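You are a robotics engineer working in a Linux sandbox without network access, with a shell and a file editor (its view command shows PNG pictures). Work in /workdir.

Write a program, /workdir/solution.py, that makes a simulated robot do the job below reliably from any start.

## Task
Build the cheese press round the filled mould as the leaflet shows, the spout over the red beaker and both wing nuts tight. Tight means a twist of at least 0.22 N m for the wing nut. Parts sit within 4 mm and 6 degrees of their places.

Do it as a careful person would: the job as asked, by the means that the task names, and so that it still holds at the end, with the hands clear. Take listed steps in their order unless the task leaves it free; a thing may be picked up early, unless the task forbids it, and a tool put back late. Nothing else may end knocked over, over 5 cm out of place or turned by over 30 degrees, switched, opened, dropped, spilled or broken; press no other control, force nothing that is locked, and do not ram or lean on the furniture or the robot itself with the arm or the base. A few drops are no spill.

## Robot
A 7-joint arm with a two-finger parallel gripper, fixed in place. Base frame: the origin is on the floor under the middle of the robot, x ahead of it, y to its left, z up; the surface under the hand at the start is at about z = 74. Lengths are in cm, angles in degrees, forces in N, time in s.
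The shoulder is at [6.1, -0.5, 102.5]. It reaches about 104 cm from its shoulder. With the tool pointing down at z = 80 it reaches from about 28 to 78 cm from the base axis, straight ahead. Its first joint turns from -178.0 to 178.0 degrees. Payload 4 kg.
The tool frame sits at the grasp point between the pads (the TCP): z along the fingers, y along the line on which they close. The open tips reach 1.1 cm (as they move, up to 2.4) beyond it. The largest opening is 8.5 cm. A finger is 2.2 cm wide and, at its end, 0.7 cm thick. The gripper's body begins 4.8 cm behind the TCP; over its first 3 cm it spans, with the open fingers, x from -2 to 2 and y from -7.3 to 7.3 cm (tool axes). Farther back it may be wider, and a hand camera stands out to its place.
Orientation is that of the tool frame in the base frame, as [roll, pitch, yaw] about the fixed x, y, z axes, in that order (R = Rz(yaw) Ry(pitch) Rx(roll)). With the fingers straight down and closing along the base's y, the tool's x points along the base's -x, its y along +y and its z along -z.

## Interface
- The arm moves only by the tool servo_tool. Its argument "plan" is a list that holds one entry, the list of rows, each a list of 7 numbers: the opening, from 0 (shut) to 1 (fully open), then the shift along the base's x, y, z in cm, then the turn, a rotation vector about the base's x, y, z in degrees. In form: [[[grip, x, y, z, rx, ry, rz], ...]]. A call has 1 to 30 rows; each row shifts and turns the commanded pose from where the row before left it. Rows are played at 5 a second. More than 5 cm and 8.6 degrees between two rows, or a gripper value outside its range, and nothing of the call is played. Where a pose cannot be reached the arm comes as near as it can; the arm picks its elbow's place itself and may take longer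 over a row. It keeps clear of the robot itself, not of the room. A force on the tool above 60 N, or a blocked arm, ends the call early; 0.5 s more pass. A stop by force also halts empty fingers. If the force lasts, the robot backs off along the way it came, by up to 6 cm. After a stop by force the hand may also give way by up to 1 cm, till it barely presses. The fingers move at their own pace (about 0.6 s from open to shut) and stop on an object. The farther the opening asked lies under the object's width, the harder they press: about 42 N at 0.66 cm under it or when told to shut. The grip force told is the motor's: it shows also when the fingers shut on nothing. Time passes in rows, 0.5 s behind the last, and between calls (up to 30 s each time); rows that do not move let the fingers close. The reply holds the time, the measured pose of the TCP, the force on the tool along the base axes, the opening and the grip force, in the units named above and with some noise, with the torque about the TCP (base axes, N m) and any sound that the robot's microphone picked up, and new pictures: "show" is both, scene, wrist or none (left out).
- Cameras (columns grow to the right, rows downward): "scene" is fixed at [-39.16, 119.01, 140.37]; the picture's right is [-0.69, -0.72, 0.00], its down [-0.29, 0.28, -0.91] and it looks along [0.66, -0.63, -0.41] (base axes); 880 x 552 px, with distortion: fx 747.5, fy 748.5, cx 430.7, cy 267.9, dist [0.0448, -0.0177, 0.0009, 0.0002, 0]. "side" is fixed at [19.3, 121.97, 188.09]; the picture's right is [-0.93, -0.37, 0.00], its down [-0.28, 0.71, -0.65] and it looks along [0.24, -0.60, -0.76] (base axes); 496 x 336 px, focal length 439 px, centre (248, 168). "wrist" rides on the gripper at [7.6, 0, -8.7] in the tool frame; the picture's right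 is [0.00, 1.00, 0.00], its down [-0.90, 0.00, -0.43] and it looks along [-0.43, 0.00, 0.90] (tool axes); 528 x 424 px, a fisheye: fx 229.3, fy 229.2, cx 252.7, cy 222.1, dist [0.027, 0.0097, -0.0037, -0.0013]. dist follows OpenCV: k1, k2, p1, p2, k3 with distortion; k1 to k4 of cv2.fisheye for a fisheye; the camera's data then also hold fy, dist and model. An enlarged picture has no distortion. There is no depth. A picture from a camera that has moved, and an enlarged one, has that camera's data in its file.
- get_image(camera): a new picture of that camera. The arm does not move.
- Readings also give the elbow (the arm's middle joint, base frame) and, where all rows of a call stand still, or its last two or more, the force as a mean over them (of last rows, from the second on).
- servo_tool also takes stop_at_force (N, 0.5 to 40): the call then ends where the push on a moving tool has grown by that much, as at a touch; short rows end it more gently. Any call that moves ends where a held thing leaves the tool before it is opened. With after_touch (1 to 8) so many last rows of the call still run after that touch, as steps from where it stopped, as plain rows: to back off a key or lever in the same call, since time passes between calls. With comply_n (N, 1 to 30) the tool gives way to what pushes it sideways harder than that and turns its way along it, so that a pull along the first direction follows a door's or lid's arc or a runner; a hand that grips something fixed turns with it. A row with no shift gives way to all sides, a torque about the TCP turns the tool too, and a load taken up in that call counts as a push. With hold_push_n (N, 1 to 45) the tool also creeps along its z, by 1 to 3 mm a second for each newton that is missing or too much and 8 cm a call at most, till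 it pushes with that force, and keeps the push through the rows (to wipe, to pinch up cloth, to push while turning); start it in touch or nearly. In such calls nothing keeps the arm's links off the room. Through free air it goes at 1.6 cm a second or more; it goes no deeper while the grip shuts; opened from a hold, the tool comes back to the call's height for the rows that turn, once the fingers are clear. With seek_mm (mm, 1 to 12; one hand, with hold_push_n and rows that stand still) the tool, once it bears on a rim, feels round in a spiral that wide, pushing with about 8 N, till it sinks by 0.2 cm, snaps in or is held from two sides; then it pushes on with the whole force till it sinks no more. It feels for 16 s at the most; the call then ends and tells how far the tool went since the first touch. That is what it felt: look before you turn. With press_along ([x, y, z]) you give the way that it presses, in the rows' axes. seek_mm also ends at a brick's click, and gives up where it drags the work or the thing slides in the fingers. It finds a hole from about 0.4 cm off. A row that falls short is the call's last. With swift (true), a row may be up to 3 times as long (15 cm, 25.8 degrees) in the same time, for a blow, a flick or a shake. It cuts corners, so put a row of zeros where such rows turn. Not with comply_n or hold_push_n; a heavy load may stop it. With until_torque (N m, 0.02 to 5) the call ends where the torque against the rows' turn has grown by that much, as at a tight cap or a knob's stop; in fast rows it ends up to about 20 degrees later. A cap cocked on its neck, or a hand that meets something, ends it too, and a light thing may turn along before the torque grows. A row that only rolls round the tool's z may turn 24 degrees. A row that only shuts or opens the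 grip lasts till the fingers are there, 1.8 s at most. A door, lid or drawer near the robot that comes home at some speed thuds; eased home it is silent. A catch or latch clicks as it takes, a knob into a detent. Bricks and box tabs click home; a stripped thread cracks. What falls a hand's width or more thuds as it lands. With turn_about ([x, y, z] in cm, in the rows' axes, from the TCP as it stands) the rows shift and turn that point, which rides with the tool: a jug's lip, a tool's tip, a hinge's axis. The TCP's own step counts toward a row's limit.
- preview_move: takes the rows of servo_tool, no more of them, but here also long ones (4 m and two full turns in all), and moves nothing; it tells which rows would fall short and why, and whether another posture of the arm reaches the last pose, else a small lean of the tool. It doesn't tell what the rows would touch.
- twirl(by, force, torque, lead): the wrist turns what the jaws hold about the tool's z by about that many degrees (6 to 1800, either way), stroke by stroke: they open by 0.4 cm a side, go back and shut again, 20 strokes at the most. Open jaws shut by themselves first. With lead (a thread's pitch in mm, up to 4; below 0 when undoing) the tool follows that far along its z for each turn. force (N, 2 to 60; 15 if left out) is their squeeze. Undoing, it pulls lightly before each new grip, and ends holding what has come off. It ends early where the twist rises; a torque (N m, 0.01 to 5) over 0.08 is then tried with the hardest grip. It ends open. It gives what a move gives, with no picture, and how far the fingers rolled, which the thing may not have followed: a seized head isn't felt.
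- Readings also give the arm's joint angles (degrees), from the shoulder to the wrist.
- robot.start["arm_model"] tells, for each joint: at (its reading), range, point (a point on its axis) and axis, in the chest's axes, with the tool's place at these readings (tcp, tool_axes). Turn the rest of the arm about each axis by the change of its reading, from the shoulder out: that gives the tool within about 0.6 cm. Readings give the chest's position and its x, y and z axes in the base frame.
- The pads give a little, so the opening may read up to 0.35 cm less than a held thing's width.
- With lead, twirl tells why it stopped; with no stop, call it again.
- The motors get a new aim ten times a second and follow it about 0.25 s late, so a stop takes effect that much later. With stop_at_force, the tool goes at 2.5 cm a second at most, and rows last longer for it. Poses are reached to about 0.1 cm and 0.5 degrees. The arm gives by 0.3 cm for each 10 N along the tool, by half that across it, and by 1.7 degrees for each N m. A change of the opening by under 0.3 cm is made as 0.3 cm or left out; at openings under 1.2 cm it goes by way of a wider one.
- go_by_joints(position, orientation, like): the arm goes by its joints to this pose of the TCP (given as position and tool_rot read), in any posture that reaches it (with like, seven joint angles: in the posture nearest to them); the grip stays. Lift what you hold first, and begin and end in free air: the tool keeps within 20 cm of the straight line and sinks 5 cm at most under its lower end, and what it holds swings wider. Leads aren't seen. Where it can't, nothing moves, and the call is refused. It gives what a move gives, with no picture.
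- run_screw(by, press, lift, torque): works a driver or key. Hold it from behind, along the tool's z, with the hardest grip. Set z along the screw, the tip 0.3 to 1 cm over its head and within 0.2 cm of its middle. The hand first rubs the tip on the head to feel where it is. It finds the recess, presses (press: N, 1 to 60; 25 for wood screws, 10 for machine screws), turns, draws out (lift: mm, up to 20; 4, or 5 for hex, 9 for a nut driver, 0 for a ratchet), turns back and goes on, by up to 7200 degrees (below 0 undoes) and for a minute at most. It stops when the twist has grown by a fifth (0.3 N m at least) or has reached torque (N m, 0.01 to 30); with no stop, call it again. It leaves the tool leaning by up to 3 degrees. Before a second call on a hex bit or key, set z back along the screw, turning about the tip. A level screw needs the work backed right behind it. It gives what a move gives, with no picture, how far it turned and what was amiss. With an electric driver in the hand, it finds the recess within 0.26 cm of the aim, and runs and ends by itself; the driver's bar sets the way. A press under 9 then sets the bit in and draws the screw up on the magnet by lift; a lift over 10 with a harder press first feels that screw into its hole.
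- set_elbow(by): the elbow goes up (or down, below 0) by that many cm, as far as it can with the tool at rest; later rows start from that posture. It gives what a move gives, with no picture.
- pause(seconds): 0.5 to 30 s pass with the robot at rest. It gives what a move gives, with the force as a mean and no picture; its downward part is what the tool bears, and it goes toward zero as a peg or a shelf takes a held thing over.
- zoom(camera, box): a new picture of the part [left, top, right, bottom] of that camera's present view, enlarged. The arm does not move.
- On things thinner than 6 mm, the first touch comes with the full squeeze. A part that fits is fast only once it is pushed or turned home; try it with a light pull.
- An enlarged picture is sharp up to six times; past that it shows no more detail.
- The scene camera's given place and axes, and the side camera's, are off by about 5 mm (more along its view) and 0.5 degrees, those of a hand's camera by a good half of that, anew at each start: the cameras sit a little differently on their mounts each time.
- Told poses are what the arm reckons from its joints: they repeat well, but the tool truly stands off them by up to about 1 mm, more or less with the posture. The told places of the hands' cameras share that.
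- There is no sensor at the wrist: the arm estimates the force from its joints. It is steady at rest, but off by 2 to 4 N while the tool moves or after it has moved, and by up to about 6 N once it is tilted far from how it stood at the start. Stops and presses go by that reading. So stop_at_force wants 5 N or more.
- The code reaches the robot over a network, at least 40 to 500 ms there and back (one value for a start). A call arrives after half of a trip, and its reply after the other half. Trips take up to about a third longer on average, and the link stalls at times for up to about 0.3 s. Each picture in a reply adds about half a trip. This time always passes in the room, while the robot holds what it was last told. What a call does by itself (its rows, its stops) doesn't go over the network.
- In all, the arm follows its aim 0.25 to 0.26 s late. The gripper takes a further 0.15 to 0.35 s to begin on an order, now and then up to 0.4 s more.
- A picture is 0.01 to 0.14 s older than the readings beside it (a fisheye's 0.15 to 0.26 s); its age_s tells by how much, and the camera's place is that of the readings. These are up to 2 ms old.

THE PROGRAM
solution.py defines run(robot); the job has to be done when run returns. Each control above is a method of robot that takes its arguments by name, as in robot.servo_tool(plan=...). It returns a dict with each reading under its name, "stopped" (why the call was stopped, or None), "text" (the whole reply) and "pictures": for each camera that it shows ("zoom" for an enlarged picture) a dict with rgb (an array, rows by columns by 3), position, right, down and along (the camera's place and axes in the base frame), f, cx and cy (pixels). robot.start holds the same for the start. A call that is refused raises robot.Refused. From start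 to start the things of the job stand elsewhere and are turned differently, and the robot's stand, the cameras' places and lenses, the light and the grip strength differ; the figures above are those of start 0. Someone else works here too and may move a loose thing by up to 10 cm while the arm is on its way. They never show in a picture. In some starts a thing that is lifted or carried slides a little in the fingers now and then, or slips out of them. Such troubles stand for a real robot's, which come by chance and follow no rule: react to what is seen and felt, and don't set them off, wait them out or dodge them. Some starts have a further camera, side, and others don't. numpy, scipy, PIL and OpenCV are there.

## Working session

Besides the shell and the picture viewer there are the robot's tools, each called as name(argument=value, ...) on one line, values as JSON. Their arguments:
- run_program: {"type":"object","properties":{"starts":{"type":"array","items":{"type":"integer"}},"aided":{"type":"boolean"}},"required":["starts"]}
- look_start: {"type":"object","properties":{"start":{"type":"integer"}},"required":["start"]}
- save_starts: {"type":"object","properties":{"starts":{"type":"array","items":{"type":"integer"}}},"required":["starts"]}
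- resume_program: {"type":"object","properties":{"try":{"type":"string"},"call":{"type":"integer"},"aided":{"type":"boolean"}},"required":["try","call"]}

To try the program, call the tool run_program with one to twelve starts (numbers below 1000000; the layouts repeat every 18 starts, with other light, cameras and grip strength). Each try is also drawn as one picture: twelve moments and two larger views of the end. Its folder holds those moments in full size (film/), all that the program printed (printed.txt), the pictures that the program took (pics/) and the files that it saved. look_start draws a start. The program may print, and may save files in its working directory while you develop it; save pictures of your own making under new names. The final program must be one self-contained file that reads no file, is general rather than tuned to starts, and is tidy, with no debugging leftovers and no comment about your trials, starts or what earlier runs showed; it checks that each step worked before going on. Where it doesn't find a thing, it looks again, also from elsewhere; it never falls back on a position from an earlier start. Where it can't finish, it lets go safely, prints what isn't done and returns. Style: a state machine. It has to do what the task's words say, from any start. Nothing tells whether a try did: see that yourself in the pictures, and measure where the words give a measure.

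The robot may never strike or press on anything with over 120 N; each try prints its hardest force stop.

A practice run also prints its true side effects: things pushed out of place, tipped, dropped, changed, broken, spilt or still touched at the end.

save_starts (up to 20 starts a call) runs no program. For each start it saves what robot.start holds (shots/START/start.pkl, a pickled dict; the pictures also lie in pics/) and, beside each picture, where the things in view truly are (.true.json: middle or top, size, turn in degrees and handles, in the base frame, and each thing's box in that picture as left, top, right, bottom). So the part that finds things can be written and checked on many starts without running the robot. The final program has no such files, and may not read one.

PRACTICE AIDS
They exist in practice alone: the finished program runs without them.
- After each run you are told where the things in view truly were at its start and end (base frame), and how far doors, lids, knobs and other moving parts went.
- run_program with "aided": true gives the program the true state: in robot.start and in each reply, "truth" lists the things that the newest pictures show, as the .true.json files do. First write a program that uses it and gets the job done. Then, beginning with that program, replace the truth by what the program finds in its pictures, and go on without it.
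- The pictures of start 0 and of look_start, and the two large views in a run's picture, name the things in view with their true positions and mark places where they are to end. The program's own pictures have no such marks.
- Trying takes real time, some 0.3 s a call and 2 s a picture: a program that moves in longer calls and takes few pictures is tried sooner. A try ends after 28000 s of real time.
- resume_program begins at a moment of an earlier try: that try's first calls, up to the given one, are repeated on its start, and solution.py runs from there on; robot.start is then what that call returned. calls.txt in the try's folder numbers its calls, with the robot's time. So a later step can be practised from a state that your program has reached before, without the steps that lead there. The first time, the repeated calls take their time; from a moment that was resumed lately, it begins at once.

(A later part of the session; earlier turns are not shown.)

```bash
cd /workdir; ls; wc -l src/*.py; ls runs | tail -20
```

```text
__pycache__
build.sh
dev
pics
runs
shots
solution.py
src
src_022
src_025
src_v1
start0
v
  233 src/a_geom.py
  196 src/b_view.py
   67 src/c_hand.py
  263 src/d_arm.py
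  183 src/e_parts.py
   61 src/f_sight.py
  179 src/g_plan.py
  244 src/h_bench.py
  396 src/j_job.py
 1822 total
022_start30
022_start31
022_start32
022_start33
022_start34
022_start35
023_start23
024_start23
025_start31
025_start33
025_start37
025_start38
025_start39
025_start40
025_start42
025_start44
025_start45
025_start46
025_start47
025_start52
```

```bash
cd /workdir; cat src/j_job.py
```

```text
# ---------------------------------------------------------------- the job

PATIENCE = 8
SNUG, TIGHT, SHORT_STROKE = 22.33, 0.22, 5
IN_HAND = vec(0.3, 0.03, 0.3, 0.4, 1.5, 0.4)
SEATED = vec(0.3, 0.3, 0.1, 0.5, 0.5, 3)
STATIONS = [(12, 46), (-25, 46), (48, 46), (15, 32), (-35, 32), (55, 32), (30, 60), (-10, 62)]


class Job:
    """The state machine. Each state is a method that gives the next state."""

    def __init__(self, robot):
        self.arm = Arm(robot)
        self.bench = Bench(self.arm)
        self.steps = list(STEPS)
        self.part = self.transfer = self.hold = self.held = self.grip_width = self.shift = None
        self.setbacks, self.calibrated = [], False

    def run(self):
        state = self.start
        while state:
            try:
                state = state()
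            except (Setback, self.arm.robot.Refused) as setback:
                self.setbacks.append(str(setback))
                if state == self.give_up:
                    return
                state = self.recover if len(self.setbacks) <= PATIENCE else self.give_up

    # helpers

    def spheres(self):
        spheres = hand_spheres(round(self.arm.width, 1))
        if self.held:
            carried = self.part.kind.spheres
            spheres = np.vstack([spheres, np.c_[self.held @ carried[:, :3], carried[:, 3]]])
        return spheres

    def route(self, goal, bend=None):
        return self.bench.planner(self.held and self.part).route(self.arm.aim, goal, self.spheres(), bend)

    def travel(self, goal):
        """Takes the hand to the goal by a free way. A wrist that is wound up is unwound first."""
        arm = self.arm
        wound = max(abs(arm.joints[[4, 6]])) > 168 or (arm.bend() < 0 < arm.slack_at(goal, 1))
        if wound and not self.held:
            self.rise()
            arm.unwind(self.bench.station(arm.bearing(arm.aim.p), 46))
        way = self.route(goal, arm.bend()) or self.route(goal)
        if not way:
            raise Setback("found no free way for the arm")
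        arm.go(*way)
        arm.raise_elbow()
        self.follow()

    def rise(self):
        """Takes the hand well over everything, drawing it in as far as its reach demands."""
        arm = self.arm
        inward, height = -toward(arm.bearing(arm.aim.p)), max(0, self.bench.level + 33 - arm.aim.p[2])
        radius = norm((arm.aim.p - arm.shoulder)[:2])
        goal = arm.aim.moved(height * UP + max(0, radius - 56) * inward)
        if norm(goal.p - arm.aim.p) > 1:
            arm.move(*(self.route(goal) or [arm.aim.moved(height * UP), goal]), rest=1, stop_at_force=15)
        if arm.tool.p[2] < self.bench.level + 25:
            raise Setback("the arm does not get clear of the table")

    def follow(self):
        if self.held:
            self.part.pose = self.arm.tool @ self.held

    def measure_held(self):
        """Finds how the part sits in the fingers."""
        self.follow()
        part, arm = self.part, self.arm
        view = self.bench.close_up(part.points[arm.sees(part.points, arm.tool)])
        self.follow()
        prior = {"expected": arm.tool @ self.transfer.hold.tool.inv(), "basis": Pose(arm.tool @ (1.5 * UP), arm.tool.R)}
        pose, support = fit_pose([view], part.kind, part.pose, IN_HAND, reaches=FINE[1:], **prior)
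        slid = best_shift([view], part.kind, part.pose, lattice(1.2, 0, 1.2, step=0.08) @ arm.tool.R.T, 0.06)
        slid, slid_support = fit_pose([view], part.kind, slid, IN_HAND * [2, 1, 2, 1, 3, 1], **prior)
        if slid_support > support + 0.1:
            pose, support = slid, slid_support
        if support > 0.4:
            self.held = self.likely(arm.tool.inv() @ pose)
            self.follow()
        elif self.transfer.final:
            raise Setback(f"the {part.kind.name} is not in the fingers as it was")

    def likely(self, found):
        """Tempers a pose in the hand along the line of sight, where a picture of a small part tells little."""
        kind, gripped = self.part.kind, self.transfer.hold.tool.inv()
        middle = np.clip(gripped.inv() @ (1.5 * UP), *kind.bounds)
        slide, sight = found @ middle - gripped @ middle, unit(found @ middle - self.arm.mount.p)
        doubt, spread = 0.6 / np.ptp(kind.points[:, 1]), 0.08 + 1.5 * norm(np.cross(slide, sight))
        return found.moved(-(slide @ sight) * sight * doubt ** 2 / (doubt ** 2 + spread ** 2))

    def seat(self):
        """Where the part in the hand belongs, turned as it was planned."""
        press, period = self.bench.press, self.part.kind is not NUT and self.part.kind.period
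        yaw = wrap(self.transfer.target.yaw - press.pose.yaw)
        return press.pose @ upright(self.steps[0].place, period * round(yaw / period) if period else yaw)

    def vantage(self):
        """A tool pose near the seat from which the camera sees the mouth past the part in the hand."""
        arm, bench, step = self.arm, self.bench, self.steps[0]
        above = (self.seat() @ self.held.inv()).moved((step.depth + 1.2) * UP)
        planner, spheres, options = bench.planner(self.part), self.spheres(), []
        for offset in (distance * toward(hand_azimuth(above.R) + angle) + height * UP for angle in range(0, 360, 45)
                       for distance in (2, 2.7, 3.6, 5, 7.5) for height in (0, 3, 7)):
            tool = above.moved(offset)
            if planner.is_free(tool, spheres, 0.8):
                eye = (tool @ arm.mount).p
                points = bench.mouth(step, eye)[:, :3]
                seen = np.all([arm.sees(points + 0.45 * toward(angle), tool, [Thing(step.kind, tool @ self.held)])
                               for angle in range(0, 360, 90)], axis=0)
                options.append((-unit(points[seen] - eye)[:, 2].sum(), norm(offset), tool))
        most = max((option[0] for option in options), default=0)
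        return max(options, key=lambda option: min(option[0] / most, 0.9) - 0.05 * option[1])[2] if most else above

    def put_down(self):
        """Sets the part in the hand down at the target of its transfer."""
        arm, transfer = self.arm, self.transfer
        self.travel((transfer.target @ self.held.inv()).moved(transfer.entry * UP))
        self.measure_held()
        goal = transfer.target @ self.held.inv()
        if arm.feel(goal.moved(0.8 * UP), 9, 0.5, enough=0.2) < 0.25:
            arm.feel(goal.moved(-0.3 * UP), 6, 0.15, enough=0.5)
        self.let_go()
        self.part.pose = transfer.target

    def shut(self):
        self.arm.grip(self.hold.width - 1.0)
        if abs(self.arm.width - self.hold.width) > 0.4 or self.arm.width < 0.15:
            raise Setback(f"the fingers missed the {self.part.kind.name}")

    def let_go(self):
        self.arm.grip(self.hold.opening)
        self.held = None
        self.arm.go(self.arm.aim.moved(self.transfer.entry * UP), step=1.2)

    def loose_nuts(self):
        return [nut for nut in self.bench.nuts if not nut.tight]

    # states

    def start(self):
        arm, bench = self.arm, self.bench
        arm.grip(FULL_OPENING)
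        arm.go(Pose((*arm.tool.p[:2], max(arm.tool.p[2], bench.level + 33)), arm.tool.R))
        for station in STATIONS:
            arm.go(bench.station(*station))
            if arm.calibrate_camera():
                break
        return self.survey

    def survey(self):
        """Looks over the table, station by station, till all loose things are found."""
        arm, bench = self.arm, self.bench
        arm.grip(FULL_OPENING)
        if self.calibrated:
            self.travel(bench.overlook(bench.press.pose.p))
            bench.measure_base()
        stations = [bench.station(*station) for station in STATIONS]
        if self.part in bench.loose:
            stations.insert(0, bench.overlook(self.part.pose.p))
        for index, station in enumerate(stations + stations[:5]):
            self.travel(station)
            if not index:
                bench.forget()
            bench.scan(any_colour=index >= len(stations))
            if not bench.missing and (index >= 2 or self.calibrated):
                break
        if not bench.press:
            raise Setback("did not find the base")
        if self.calibrated:
            return self.choose
        bench.outline_table()
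        return self.calibrate

    def calibrate(self):
        """Looks at the base with the hand turned in several ways, to learn how the hand truly stands."""
        arm, bench, views = self.arm, self.bench, []
        bearing = arm.bearing(bench.press.pose.p)
        radius = min(norm((bench.press.pose.p - arm.shoulder)[:2]) - 6, 54)
        for azimuth, tilt in ((0, 45), (-65, 30), (-120, 10), (0, 0), (65, 30), (120, 10)):
            tool = Pose(bench.station(bearing, radius).p - 4 * UP, hand_axes(bearing + azimuth, tilt))
            if bench.planner().is_free(tool, self.spheres(), 3):
                self.travel(tool)
                views.append(bench.close_up(bench.press.points))
        bench.press.pose = arm.calibrate_tool(views, BASE, bench.press.pose)
        bench.level, self.calibrated = bench.press.pose.p[2], True
        return self.choose

    def choose(self):
        if len(self.bench.nuts) == 2 and self.loose_nuts():
            return self.reach_nut
        if not self.steps:
            return self.finish
        step, bench = self.steps[0], self.bench
        options = {bench.transfer(part, step): part for part in bench.loose if part.kind is step.kind}
        self.transfer = cheapest(options)
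        if not self.transfer:
            raise Setback(f"found no way to carry the {step.kind.name}")
        self.part, self.hold = options[self.transfer], self.transfer.hold
        return self.approach

    def approach(self):
        arm, bench, part, transfer = self.arm, self.bench, self.part, self.transfer
        part.pose = transfer.source
        arm.grip(transfer.hold.opening)
        self.travel((part.pose @ transfer.hold.tool).moved(transfer.lift * UP))
        pose, support = bench.measure(part, bench.close_up(part.points))
        if support < max(0.3, 0.45 - 0.05 * len(self.setbacks)):
            raise Setback(f"the {part.kind.name} is not where it was")
        part.pose = transfer.source = pose
        return self.grasp

    def grasp(self):
        arm, part, transfer = self.arm, self.part, self.transfer
        hold = transfer.hold
        grasp = part.pose @ hold.tool
        arm.settle(grasp.moved(transfer.lift * UP))
        if arm.feel(grasp, 9, 0.5, enough=0.2) > 0.25:
            raise Setback(f"the fingers met something over the {part.kind.name}")
        self.shut()
        self.held, self.grip_width = hold.tool.inv(), arm.width
        arm.go(arm.aim.moved(transfer.lift * UP), step=1.2)
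        self.measure_held()
        return self.carry if transfer.final else self.set_down

    def set_down(self):
        self.put_down()
        return self.choose

    def carry(self):
        self.travel(self.vantage())
        self.measure_held()
        if self.bench.measure_base() > 1:
            return self.carry
        self.shift = self.bench.measure_mouth(self.steps[0])
        return self.start_nut if self.part.kind is NUT else self.insert

    def insert(self):
        arm, step = self.arm, self.steps[0]
        goal = self.seat().moved(self.shift) @ self.held.inv()
        above = goal.moved((step.depth + 1.2) * UP)
        self.travel(above)
        arm.settle(goal.moved((step.depth + 0.35) * UP))
        if not arm.feel(goal.moved(max(step.depth - 0.7, 0) * UP), 5, 0.1) and step.depth > 0.7:
            arm.feel(goal, 6, 0.25, enough=0.2)
        self.follow()
        if self.part.pose.p[2] < self.seat().p[2] + np.clip(step.depth / 3, 0.3, 0.3 + 0.15 * min(len(self.setbacks), 3)):
            return self.release
        arm.move(above, step=0.5)
        raise Setback(f"the {step.kind.name} does not go into its place")

    def release(self):
        """Lets the part go and looks whether it stays in its place."""
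        bench, part = self.bench, self.part
        seat = part.pose = self.seat()
        self.let_go()
        for second_look in (False, True):
            if second_look:
                self.travel(bench.overlook(seat.p))
            pose, support = bench.measure(part, bench.close_up(part.points), SEATED, 0.6)
            if support > 0.3 and norm(pose.p - seat.p) < 0.7:
                bench.attach(part, seat)
                return self.next_step
        raise Setback(f"the {part.kind.name} did not stay in its place")

    def next_step(self):
        self.steps.pop(0)
        self.setbacks = []
        return self.choose

    def start_nut(self):
        """Sets a wing nut on the tip of its rod and gives it a first turn."""
        arm, bench = self.arm, self.bench
        seat = self.seat().moved(self.shift)
        goal, nut = seat @ self.held.inv(), Nut(seat, bench.stroke(seat.p, self.part))
        self.travel(goal.moved(1.4 * UP))
        arm.settle(goal.moved(0.5 * UP))
        if not 0 < arm.feel(goal.moved(-0.6 * UP), 5, 0.06, enough=0.8) < 1.05:
            arm.move(goal.moved(1.4 * UP), step=0.5)
            raise Setback("the wing nut does not meet the tip of its rod")
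        arm.screw(seat.p, nut.stroke.span, rest=1)
        nut.pose = upright(seat.p, seat.yaw - nut.stroke.span)
        self.let_go()
        bench.loose[bench.loose.index(self.part)] = nut
        bench.measure_nut(nut, anew=True)
        bench.loose.remove(nut)
        bench.nuts.append(nut)
        return self.next_step

    def reach_nut(self):
        """Puts the open fingers round the loose nut that stands highest, so that the top bar comes down level."""
        arm, bench = self.arm, self.bench
        nut = self.part = max(self.loose_nuts(), key=lambda nut: nut.pose.p[2] - 0.01 * norm(nut.pose.p - arm.tool.p))
        self.hold = bench.planner(nut).tightening(nut.pose) if nut.seated else nut.stroke.next(nut.pose)[0]
        if not self.hold:
            nut.seated = False
            raise Setback("found no hold to tighten the wing nut")
        arm.grip(self.hold.opening)
        self.travel((nut.pose @ self.hold.tool).moved(LIFT * UP))
        if bench.measure_base() > 1:
            return self.reach_nut
        bench.measure_nut(nut, anew=True)
        if arm.feel(nut.pose @ self.hold.tool, 9, 0.5, enough=0.2) > 0.25:
            raise Setback("the fingers met something over the wing nut")
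        bench.measure_nut(nut, anew=True)
        return self.tighten_nut if nut.seated else self.turn_nut

    def turn_nut(self):
        """One stroke down the thread, a slow one near the washer."""
        arm, bench, nut = self.arm, self.bench, self.part
        snug = nut.pose.p[2] < bench.level + SNUG
        if nut.seated or (snug and any(other.pose.p[2] > bench.level + SNUG for other in self.loose_nuts())):
            return self.leave_nut
        if nut.pose.p[2] < bench.level + SNUG - 0.8 or nut.stalls > 2:
            nut.stalls = 0
            raise Setback("the wing nut does not get tight")
        self.hold, angle = nut.stroke.next(nut.pose)
        arm.raise_elbow()
        arm.go(nut.pose @ self.hold.tool, degrees=14, swift=True)
        self.shut()
        before = hand_azimuth(arm.tool.R)
        stopped = arm.screw(nut.pose.p, angle, 3.2 if snug else 8.3, rest=1, until_torque=0.4)
        rolled = angle - wrap(hand_azimuth(arm.tool.R) - before + angle)
        nut.advance(rolled)
        arm.grip(self.hold.opening)
        lag = bench.measure_nut(nut)
        nut.seated = lag > (3 if snug else 20) or (stopped and rolled - lag < 10)
        if rolled - lag > 30:
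            nut.stalls = 0
            for each in bench.nuts:
                each.tight = False
        return self.turn_nut

    def tighten_nut(self):
        """Short strokes, each of which measures the twist that the nut withstands.

        Less of a margin is asked each time the nut holds the fingers up, as weak fingers slip early."""
        arm, nut, free, strained = self.arm, self.part, 0, 0
        while not nut.tight and free < 6:
            if strained > 7:
                raise Setback("the fingers cannot get the wing nut tight")
            arm.settle(nut.pose @ self.hold.tool)
            self.shut()
            arm.screw(nut.pose.p, SHORT_STROKE, 2.4, rest=3)
            nut.twist = arm.unload(self.hold.opening, nut.pose.p)
            nut.advance(SHORT_STROKE)
            self.bench.measure_nut(nut)
            nut.tight = nut.twist > TIGHT + max(0.03, 0.13 - 0.025 * strained)
            free, strained = (free, strained + 1) if nut.twist > 0.17 else (free + 1, strained)
        nut.seated, nut.stalls = nut.tight, nut.stalls + (not nut.tight)
        return self.leave_nut

    def leave_nut(self):
        self.arm.go(self.arm.aim.moved(LIFT * UP), step=1.2)
        return self.choose

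    def recover(self):
        """Goes on with the part if it is still in the hand, and else looks over the table again.

        After every third setback the part is put back, and the hold that was used is liked less."""
        arm, anew = self.arm, len(self.setbacks) % 3 == 0
        arm.pause(0.5)
        if anew and self.hold:
            self.hold.cost += 3
        if self.held and abs(arm.width - self.grip_width) < 0.25:
            if anew:
                self.transfer.turn_back()
            return self.carry if self.transfer.final else self.set_down
        self.held = None
        arm.grip(max(arm.opening, self.hold.opening if self.hold else 0))
        arm.move(arm.aim.moved(LIFT * UP), step=1.2, stop_at_force=15)
        return self.survey

    def give_up(self):
        """Puts back what the hand holds, and tells what is not done."""
        undone = [step.kind.name for step in self.steps] + ["tightening a wing nut" for _ in self.loose_nuts()]
        print("Not done:", ", ".join(undone) or "taking the hand clear", "- the last trouble:", self.setbacks[-1])
        if self.held:
            self.transfer.turn_back()
            self.put_down()
        self.arm.grip(max(self.arm.opening, self.hold.opening if self.hold else 0))
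        self.rise()

    def finish(self):
        self.rise()
        print("The press is built; the wing nuts withstood", *(f"{nut.twist:.2f}" for nut in self.bench.nuts), "N m.")


def run(robot):
    Job(robot).run()
```

```bash
cd /workdir; cat src/e_parts.py src/f_sight.py
```

```text
# ---------------------------------------------------------------- the parts

ROD_X, ROD_RADIUS, ROD_TOP = 10.0, 0.39, 23.0
BOARD_TOP = 4.72
NUT_SPAN, PITCH = 4.5, 0.125
STROKE_MARGIN = 12
STANDING = Pose((0, 0, 0))


class Kind(Shape):
    """A part's shape, standing on z = 0, with its colour and the period of its turns about z."""

    def __init__(self, name, colour, period, solids, marks=(), faint=()):
        super().__init__(solids, marks, faint)
        self.name, self.colour, self.period = name, colour, period
        self.radius, self.height = np.hypot(*self.points[:, :2].T).max(), self.points[:, 2].max()
        self.holds, self.rolls = [], (0,)
        self.lying, self.lying_holds, self.doubt = None, [], 0.0

    @cached_property
    def spheres(self):
        """Rows [centre, radius] that roughly fill the part."""
        step = 1.5 if self.radius > 3 else 0.8
        low, high = self.bounds
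        points = lattice(*(high - low + step) / 2, step=step) + (low + high) / 2
        radii = np.minimum(step / 2, 0.35 - self.distance(points))
        edge = self.points[::1 + len(self.points) // 80]
        return np.vstack([np.c_[points, radii][radii > -0.2], np.c_[edge, np.zeros(len(edge))]])

    def can_lie(self, radius, contact, width, top, slope=0, doubt=0.0):
        """Tells that the part may lie on its side, and is then gripped at this place along its axis.

        The doubt counts against a sighting of it lying."""
        self.lying, self.doubt = Pose((0, self.height / 2, radius), turn(90 - slope, 0, 0)), doubt
        self.lying_holds = holds((0, self.height / 2 - contact), [-90, 90], 0.2, top, width, 1.8, 15)
        for hold in self.lying_holds:
            hold.tool = self.lying.inv() @ hold.tool

    def footprint(self, rest):
        return cv2.contourArea(cv2.convexHull((rest @ self.points)[:, :2].astype(np.float32)))

    def twins(self, pose):
        """The poses in which the part looks just as in this one."""
        return [pose @ upright((0, 0, 0), yaw) for yaw in range(0, 360, self.period or 15)]


class Hold:
    """Where the tool stands in a part's frame to grip it, and how much that way is disliked."""

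    def __init__(self, tool, width, gap, cost):
        self.tool, self.width, self.opening, self.cost = tool, width, width + gap, cost


def hold_at(spot, azimuth, tilt, low, high, width, gap, cost=0.0):
    """A hold on an upright face at the spot, with the pads between the heights low and high."""
    axes = hand_axes(azimuth, tilt)
    points = (lattice(PAD_HALF_WIDTH + 0.01, 0, 1.21, step=0.1) + (tip_reach(width) - 1.2) * UP) @ axes.T
    height = low - points[:, 2].min()
    middle = points[points[:, 2] + height < high].mean(0)
    return Hold(Pose((spot[0] - middle[0], spot[1] - middle[1], height), axes), width, gap, cost)


def holds(spot, azimuths, low, high, width, gap, best_tilt, cost=0.0):
    return [hold_at(spot, azimuth, tilt, low, high, width, gap, cost + ((tilt - best_tilt) / 22) ** 2)
            for azimuth in azimuths for tilt in (-30, -22, -14, -6, 2, 10, 18, 26, 34, 42, 50, 56, 60, 64, 68)]


class Stroke:
    """How the hand turns a wing nut: from the azimuth first, clockwise through the span, at this tilt.

    Half turns are all made by the wing tips; quarter turns by the tips and by one wing's faces in turn."""

    def __init__(self, first, span, tilt):
        self.first, self.span = first, span
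        self.tips = tips_hold(tilt)
        axes = hand_axes(0, tilt)
        self.faces = Hold(Pose(vec(-0.9, 0, 1.4) - axes @ vec(0.45, 0, tip_reach(0.4) + 0.2), axes), 0.4, 6.3, 0)

    def next(self, nut):
        """The hold on the nut for the next stroke, and how far that stroke can turn it."""
        behind = (self.first + STROKE_MARGIN - nut.yaw - 90) % self.span
        azimuth = self.first + STROKE_MARGIN - behind
        hold = self.tips if abs(wrap(azimuth - nut.yaw, 180)) > 45 else self.faces
        tool = upright(nut.p, azimuth - hand_azimuth(hold.tool.R)) @ hold.tool
        return Hold(nut.inv() @ tool, hold.width, hold.opening - hold.width, 0), self.span + STROKE_MARGIN - behind


def tips_hold(tilt, side=0, slope=0):
    """A hold on a nut's wing tips, from one side or the other, with the line of the grip sloping by so many degrees."""
    hold = hold_at((0, 0), 90 + side, tilt, 0.5, NUT.height, NUT_SPAN, 2.2, abs(tilt) / 20 + abs(slope) / 5)
    hold.tool = Pose(1.5 * UP, turn(0, slope, 0)) @ hold.tool.moved(-1.5 * UP)
    return hold


class Nut(Thing):
    """A wing nut on its rod, with the stroke that turns it and the twist that it has last withstood."""

    def __init__(self, pose, stroke):
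        super().__init__(NUT, pose)
        self.stroke, self.twist, self.stalls = stroke, 0.0, 0
        self.seated = self.tight = False

    def advance(self, degrees):
        self.pose = upright(self.pose.p - PITCH * degrees / 360 * UP, self.pose.yaw - degrees)


def at(x, y):
    return Pose((x, y, 0))


def bar(name, colour, half_width, thickness, hole):
    return Kind(name, colour, 180, [box(-12.47, 12.47, -half_width, half_width, 0, thickness)],
                [circle(hole, thickness, (x, 0)) for x in (-ROD_X, 0, ROD_X)])


def wing(yaw):
    corners = [(0.8, 0.2), (2.1, 0.78), (2.25, 2.0), (2.17, 2.23), (1.95, 2.35), (1.42, 2.35), (0.8, 1.34)]
    return Prism(corners, -0.2, 0.2, Pose((0, 0, 0), turn(0, 0, yaw) @ turn(90, 0, 0)))


BASE = Kind("base", "light wood", 360,
            [box(-13.5, 13.5, -8.5, 8.5, 0, BOARD_TOP), box(-4.2, 4.2, -16, -8.3, 0, 1.3)]
            + [Tube(ROD_RADIUS, 4, ROD_TOP, frame=at(x, 0)) for x in (-ROD_X, ROD_X)],
            [circle(7.36, BOARD_TOP), circle(2.96, 1.3, (0, -12.1))]
            + [circle(0.31, ROD_TOP + 0.1, (x, 0)) for x in (-ROD_X, ROD_X)])
BEAKER = Kind("beaker", "red", 0, [Tube(2.8, 0, 3.52, 2.49), Tube(2.6, 0, 0.36)], [circle(2.47, 0.37)])
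PAN = Kind("pan", "pale", 360, [Tube(7.16, 0, 2.22, 6.93), Tube(7.0, 0, 0.31),
                                Tube(0.37, 7.0, 10.55, frame=Pose((0, 0, 1.26), turn(90, 0, 0)))])
PLATE = Kind("draining plate", "blue", 180,
             [Tube(6.72, 0, 0.78), Tube(5.29, 0.6, 1.1, 5.1),
              box(5.84, 6.33, -1.18, 1.18, 0.6, 4.15), box(-6.33, -5.84, -1.18, 1.18, 0.6, 4.15)])
MOULD = Kind("mould", "pale", 0, [Tube(5.0, 0, 6.52, 4.68), Tube(4.8, 0.1, 4.2)])
FOLLOWER = Kind("follower", "pale", 0, [Tube(4.6, 0, 1.16)], faint=[Tube(1.1, 1.0, 3.6)])
PUSHER = Kind("pusher", "light wood", 0, [Tube(2.2, 0, 3.27)])
PRESSURE_BAR = bar("pressure bar", "light wood", 1.99, 1.7, 0.47)
TOP_BAR = bar("top bar", "dark wood", 1.96, 1.56, 0.52)
CUP = Kind("spring cup", "black", 0, [Tube(1.495, 0, 1.14, 1.27), Tube(1.35, 0, 0.2, 0.45)])
SPRING = Kind("spring", "pale", 0, [Tube(1.06, 0.1, 3.48, 0.83)])
WASHER = Kind("washer", "brass", 0, [Tube(1.19, 0, 0.68, 0.45)])
NUT = Kind("wing nut", "pale", 180, [Tube(0.86, 0, 1.4, 0.41), wing(0), wing(180)])
GAUGE = Kind("gauge rod", "any", 0, [Tube(0.79, 8.3, 9.75), Tube(0.37, 0, 8.4)])
HOLDER = Kind("gauge holder", "dark wood", 90, [box(-2.48, 2.48, -2.48, 2.48, 0, 3.45)])

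BEAKER.holds = holds((0, 0), [0], 1.1, 3.6, 5.6, 2.2, 20) + holds((-0.3, 0), [0], 1.7, 3.6, 5.6, 1.6, 20, cost=1)
PAN.holds = [hold for angle in range(-60, 241, 15)
             for hold in holds(7.05 * toward(angle), [angle - 90, angle + 90], 0.7, 2.2, 0.3, 2.1, 5)]
PLATE.holds = (holds((6.1, 0), [-90, 90], 1.7, 4.2, 0.5, 1.9, 10)
               + holds((6.1, 0), [0, 180], 1.6, 4.2, 2.4, 2.0, 10, cost=0.5))
MOULD.holds = holds((4.85, 0), [-90, 90], 4.55, 6.6, 0.3, 2.1, 5)
FOLLOWER.holds = holds((0, 0), [0], 1.5, 3.6, 2.2, 2.0, 20)
PUSHER.holds = holds((0, 0), [0], 0.9, 3.4, 4.4, 2.0, 20)
for _bar in (PRESSURE_BAR, TOP_BAR):
    _bar.holds = [hold for x in (-6, -4, -2, 0, 2, 4, 6) for low, gap, cost in ((0.25, 1.8, 0), (0.7, 1.1, 1))
                  for hold in holds((x, 0), [0], low, _bar.height, 4.0, gap, 15, cost + (x / 3) ** 2)]
CUP.holds = holds((0, 0), [0], 0.18, 1.2, 3.0, 1.8, 34)
SPRING.holds = holds((0, 0), [0], 1.3, 3.5, 2.2, 1.8, 34)
WASHER.holds = holds((0, 0), [0], 0.12, 0.8, 2.4, 1.8, 30)
NUT.holds = holds((0, 0), [90], 0.5, NUT.height, NUT_SPAN, 1.8, 10)
GAUGE.holds = holds((0, 0), [0], 8.0, 9.8, 1.6, 1.8, 18)
SPRING.can_lie(1.1, 2.6, 2.2, 2.2, doubt=0.17)
GAUGE.can_lie(0.37, 9.0, 1.6, 1.6, slope=2.9)
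NUT.can_lie(0.88, 1.85, NUT_SPAN, 1.4)
NUT.rolls = (0, -14, 14)


class Step:
    """A part of the leaflet: its place on the base, the height of the mouth that takes it, and how far
    that mouth may be from its own place."""

    def __init__(self, kind, x, y, z, mouth=ROD_TOP + 0.1, play=0.07):
        self.kind, self.place, self.depth, self.play = kind, vec(x, y, z), mouth - z, play


def pair(kind, z):
    return [Step(kind, x, 0, z) for x in (-ROD_X, ROD_X)]


STEPS = [Step(BEAKER, 0, -12.1, 0.9, 1.3), Step(PAN, 0, 0, 4.3, BOARD_TOP), Step(PLATE, 0, 0, 4.7, 6.55, 0.2),
         Step(MOULD, 0, 0, 5.4, 5.9, 0.25), Step(FOLLOWER, 0, 0, 9.6, 12.05, 0.3), Step(PUSHER, 0, 0, 10.8, 13.2, 0.3),
         Step(PRESSURE_BAR, 0, 0, 14.2), *pair(CUP, 16.0), *pair(SPRING, 16.25), Step(TOP_BAR, 0, 0, 19.85),
         *pair(WASHER, 21.45), *pair(NUT, 22.9), Step(GAUGE, 0, 0, 14.2, 21.41, 0.1)]


# ---------------------------------------------------------------- finding things

ON_TABLE = vec(0.5, 0.5, 0.01, 0.01, 0.01, 4)


def match_outline(view, field, kind, rest, pixel, level):
    """The score and pose with which the silhouette of the kind on this rest fits the field best near the pixel.

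    The field is 1 on the kind's colour, -1 on bare table and 0 elsewhere."""
    points, middle = rest @ kind.points, view.on_level(pixel, level)
    radius, height = np.hypot(*points[:, :2].T).max(), points[:, 2].max()
    cell = float(np.clip(radius / 16, 0.12, 0.6))
    slant = norm((middle - view.camera.p)[:2]) / (view.camera.p[2] - level)
    half = int((radius + min(height, 9) * min(slant, 1.5) / 2) / cell) + 5
    slide = int(max(1.5, 0.6 * radius) / cell)
    side = np.arange(-half - slide, half + slide + 1) * cell
    ground = middle + np.dstack([*np.meshgrid(side, side), np.zeros((len(side),) * 2)])
    found = cv2.remap(field, view.project(ground).astype(np.float32), None, cv2.INTER_LINEAR)
    window = ground[slide:-slide, slide:-slide]
    spot = view.on_level(pixel, level + min(height, 5) / 2) * [1, 1, 0] + level * UP
    best = (-1.0, None)
    for yaw in np.arange(0, (kind.period or 1) if rest is STANDING else 360, 5 if radius > 4.5 else 10):
        pose = upright(spot, yaw) @ rest
        into = pose.inv()
        inside = kind.hides(into @ view.camera.p, into @ window.reshape(-1, 3)).reshape(window.shape[:2])
        around = (cv2.dilate(inside.astype(np.uint8), np.ones((7, 7))) > 0) & ~inside
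        if inside.any() and around.any():
            template = (inside / inside.sum() - around / around.sum()).astype(np.float32) / 2
            _, score, _, (column, row) = cv2.minMaxLoc(cv2.matchTemplate(found, template, cv2.TM_CCORR))
            if score > best[0]:
                best = (score, pose.moved(vec(column - slide, row - slide, 0) * cell))
    return best


def sightings(view, colours, level, known):
    """Things that rest on the level and are not among the known ones. colours tells for each kind sought its colour.

    Gives (merit, thing) for each, the best first; silhouette and edges count 1 each at the most."""
    free = ~view.covered(view.hand + list(known))
    table = view.colours["table"] & free
    found = []
    for colour in sorted(set(colours.values())):
        mask = view.colours[colour] & free
        field = mask.astype(np.float32) - (table & ~mask)
        closed = cv2.morphologyEx(mask.astype(np.uint8), cv2.MORPH_CLOSE, np.ones((5, 5)))
        _, labels, stats, pixels = cv2.connectedComponentsWithStats(closed)
        for label in np.flatnonzero(stats[1:, 4] > 25) + 1:
            if view.rays(pixels[label])[2] > -0.35:
                continue
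            area = stats[label, 4] / view.pixels_per_cm(view.on_level(pixels[label], level + 1)) ** 2
            rivals = [(kind, rest) for kind in colours if colours[kind] == colour
                      for rest in (STANDING, kind.lying) if rest and 0.3 < area / kind.footprint(rest) < 4.5]
            border = cv2.dilate((labels == label).astype(np.uint8), np.ones((9, 9))) > (labels == label)
            for kind, rest in rivals if table[border].mean() > 0.2 else ():
                score, pose = match_outline(view, field, kind, rest, pixels[label], level)
                if score > 0.48:
                    pose, support = fit_pose([view], kind, pose, ON_TABLE, known, reaches=(0.5, 0.25, 0.12, 0.07))
                    found.append((score + support - kind.doubt * (rest is kind.lying), Thing(kind, pose)))
    return sorted(found, key=lambda sighting: -sighting[0])
```

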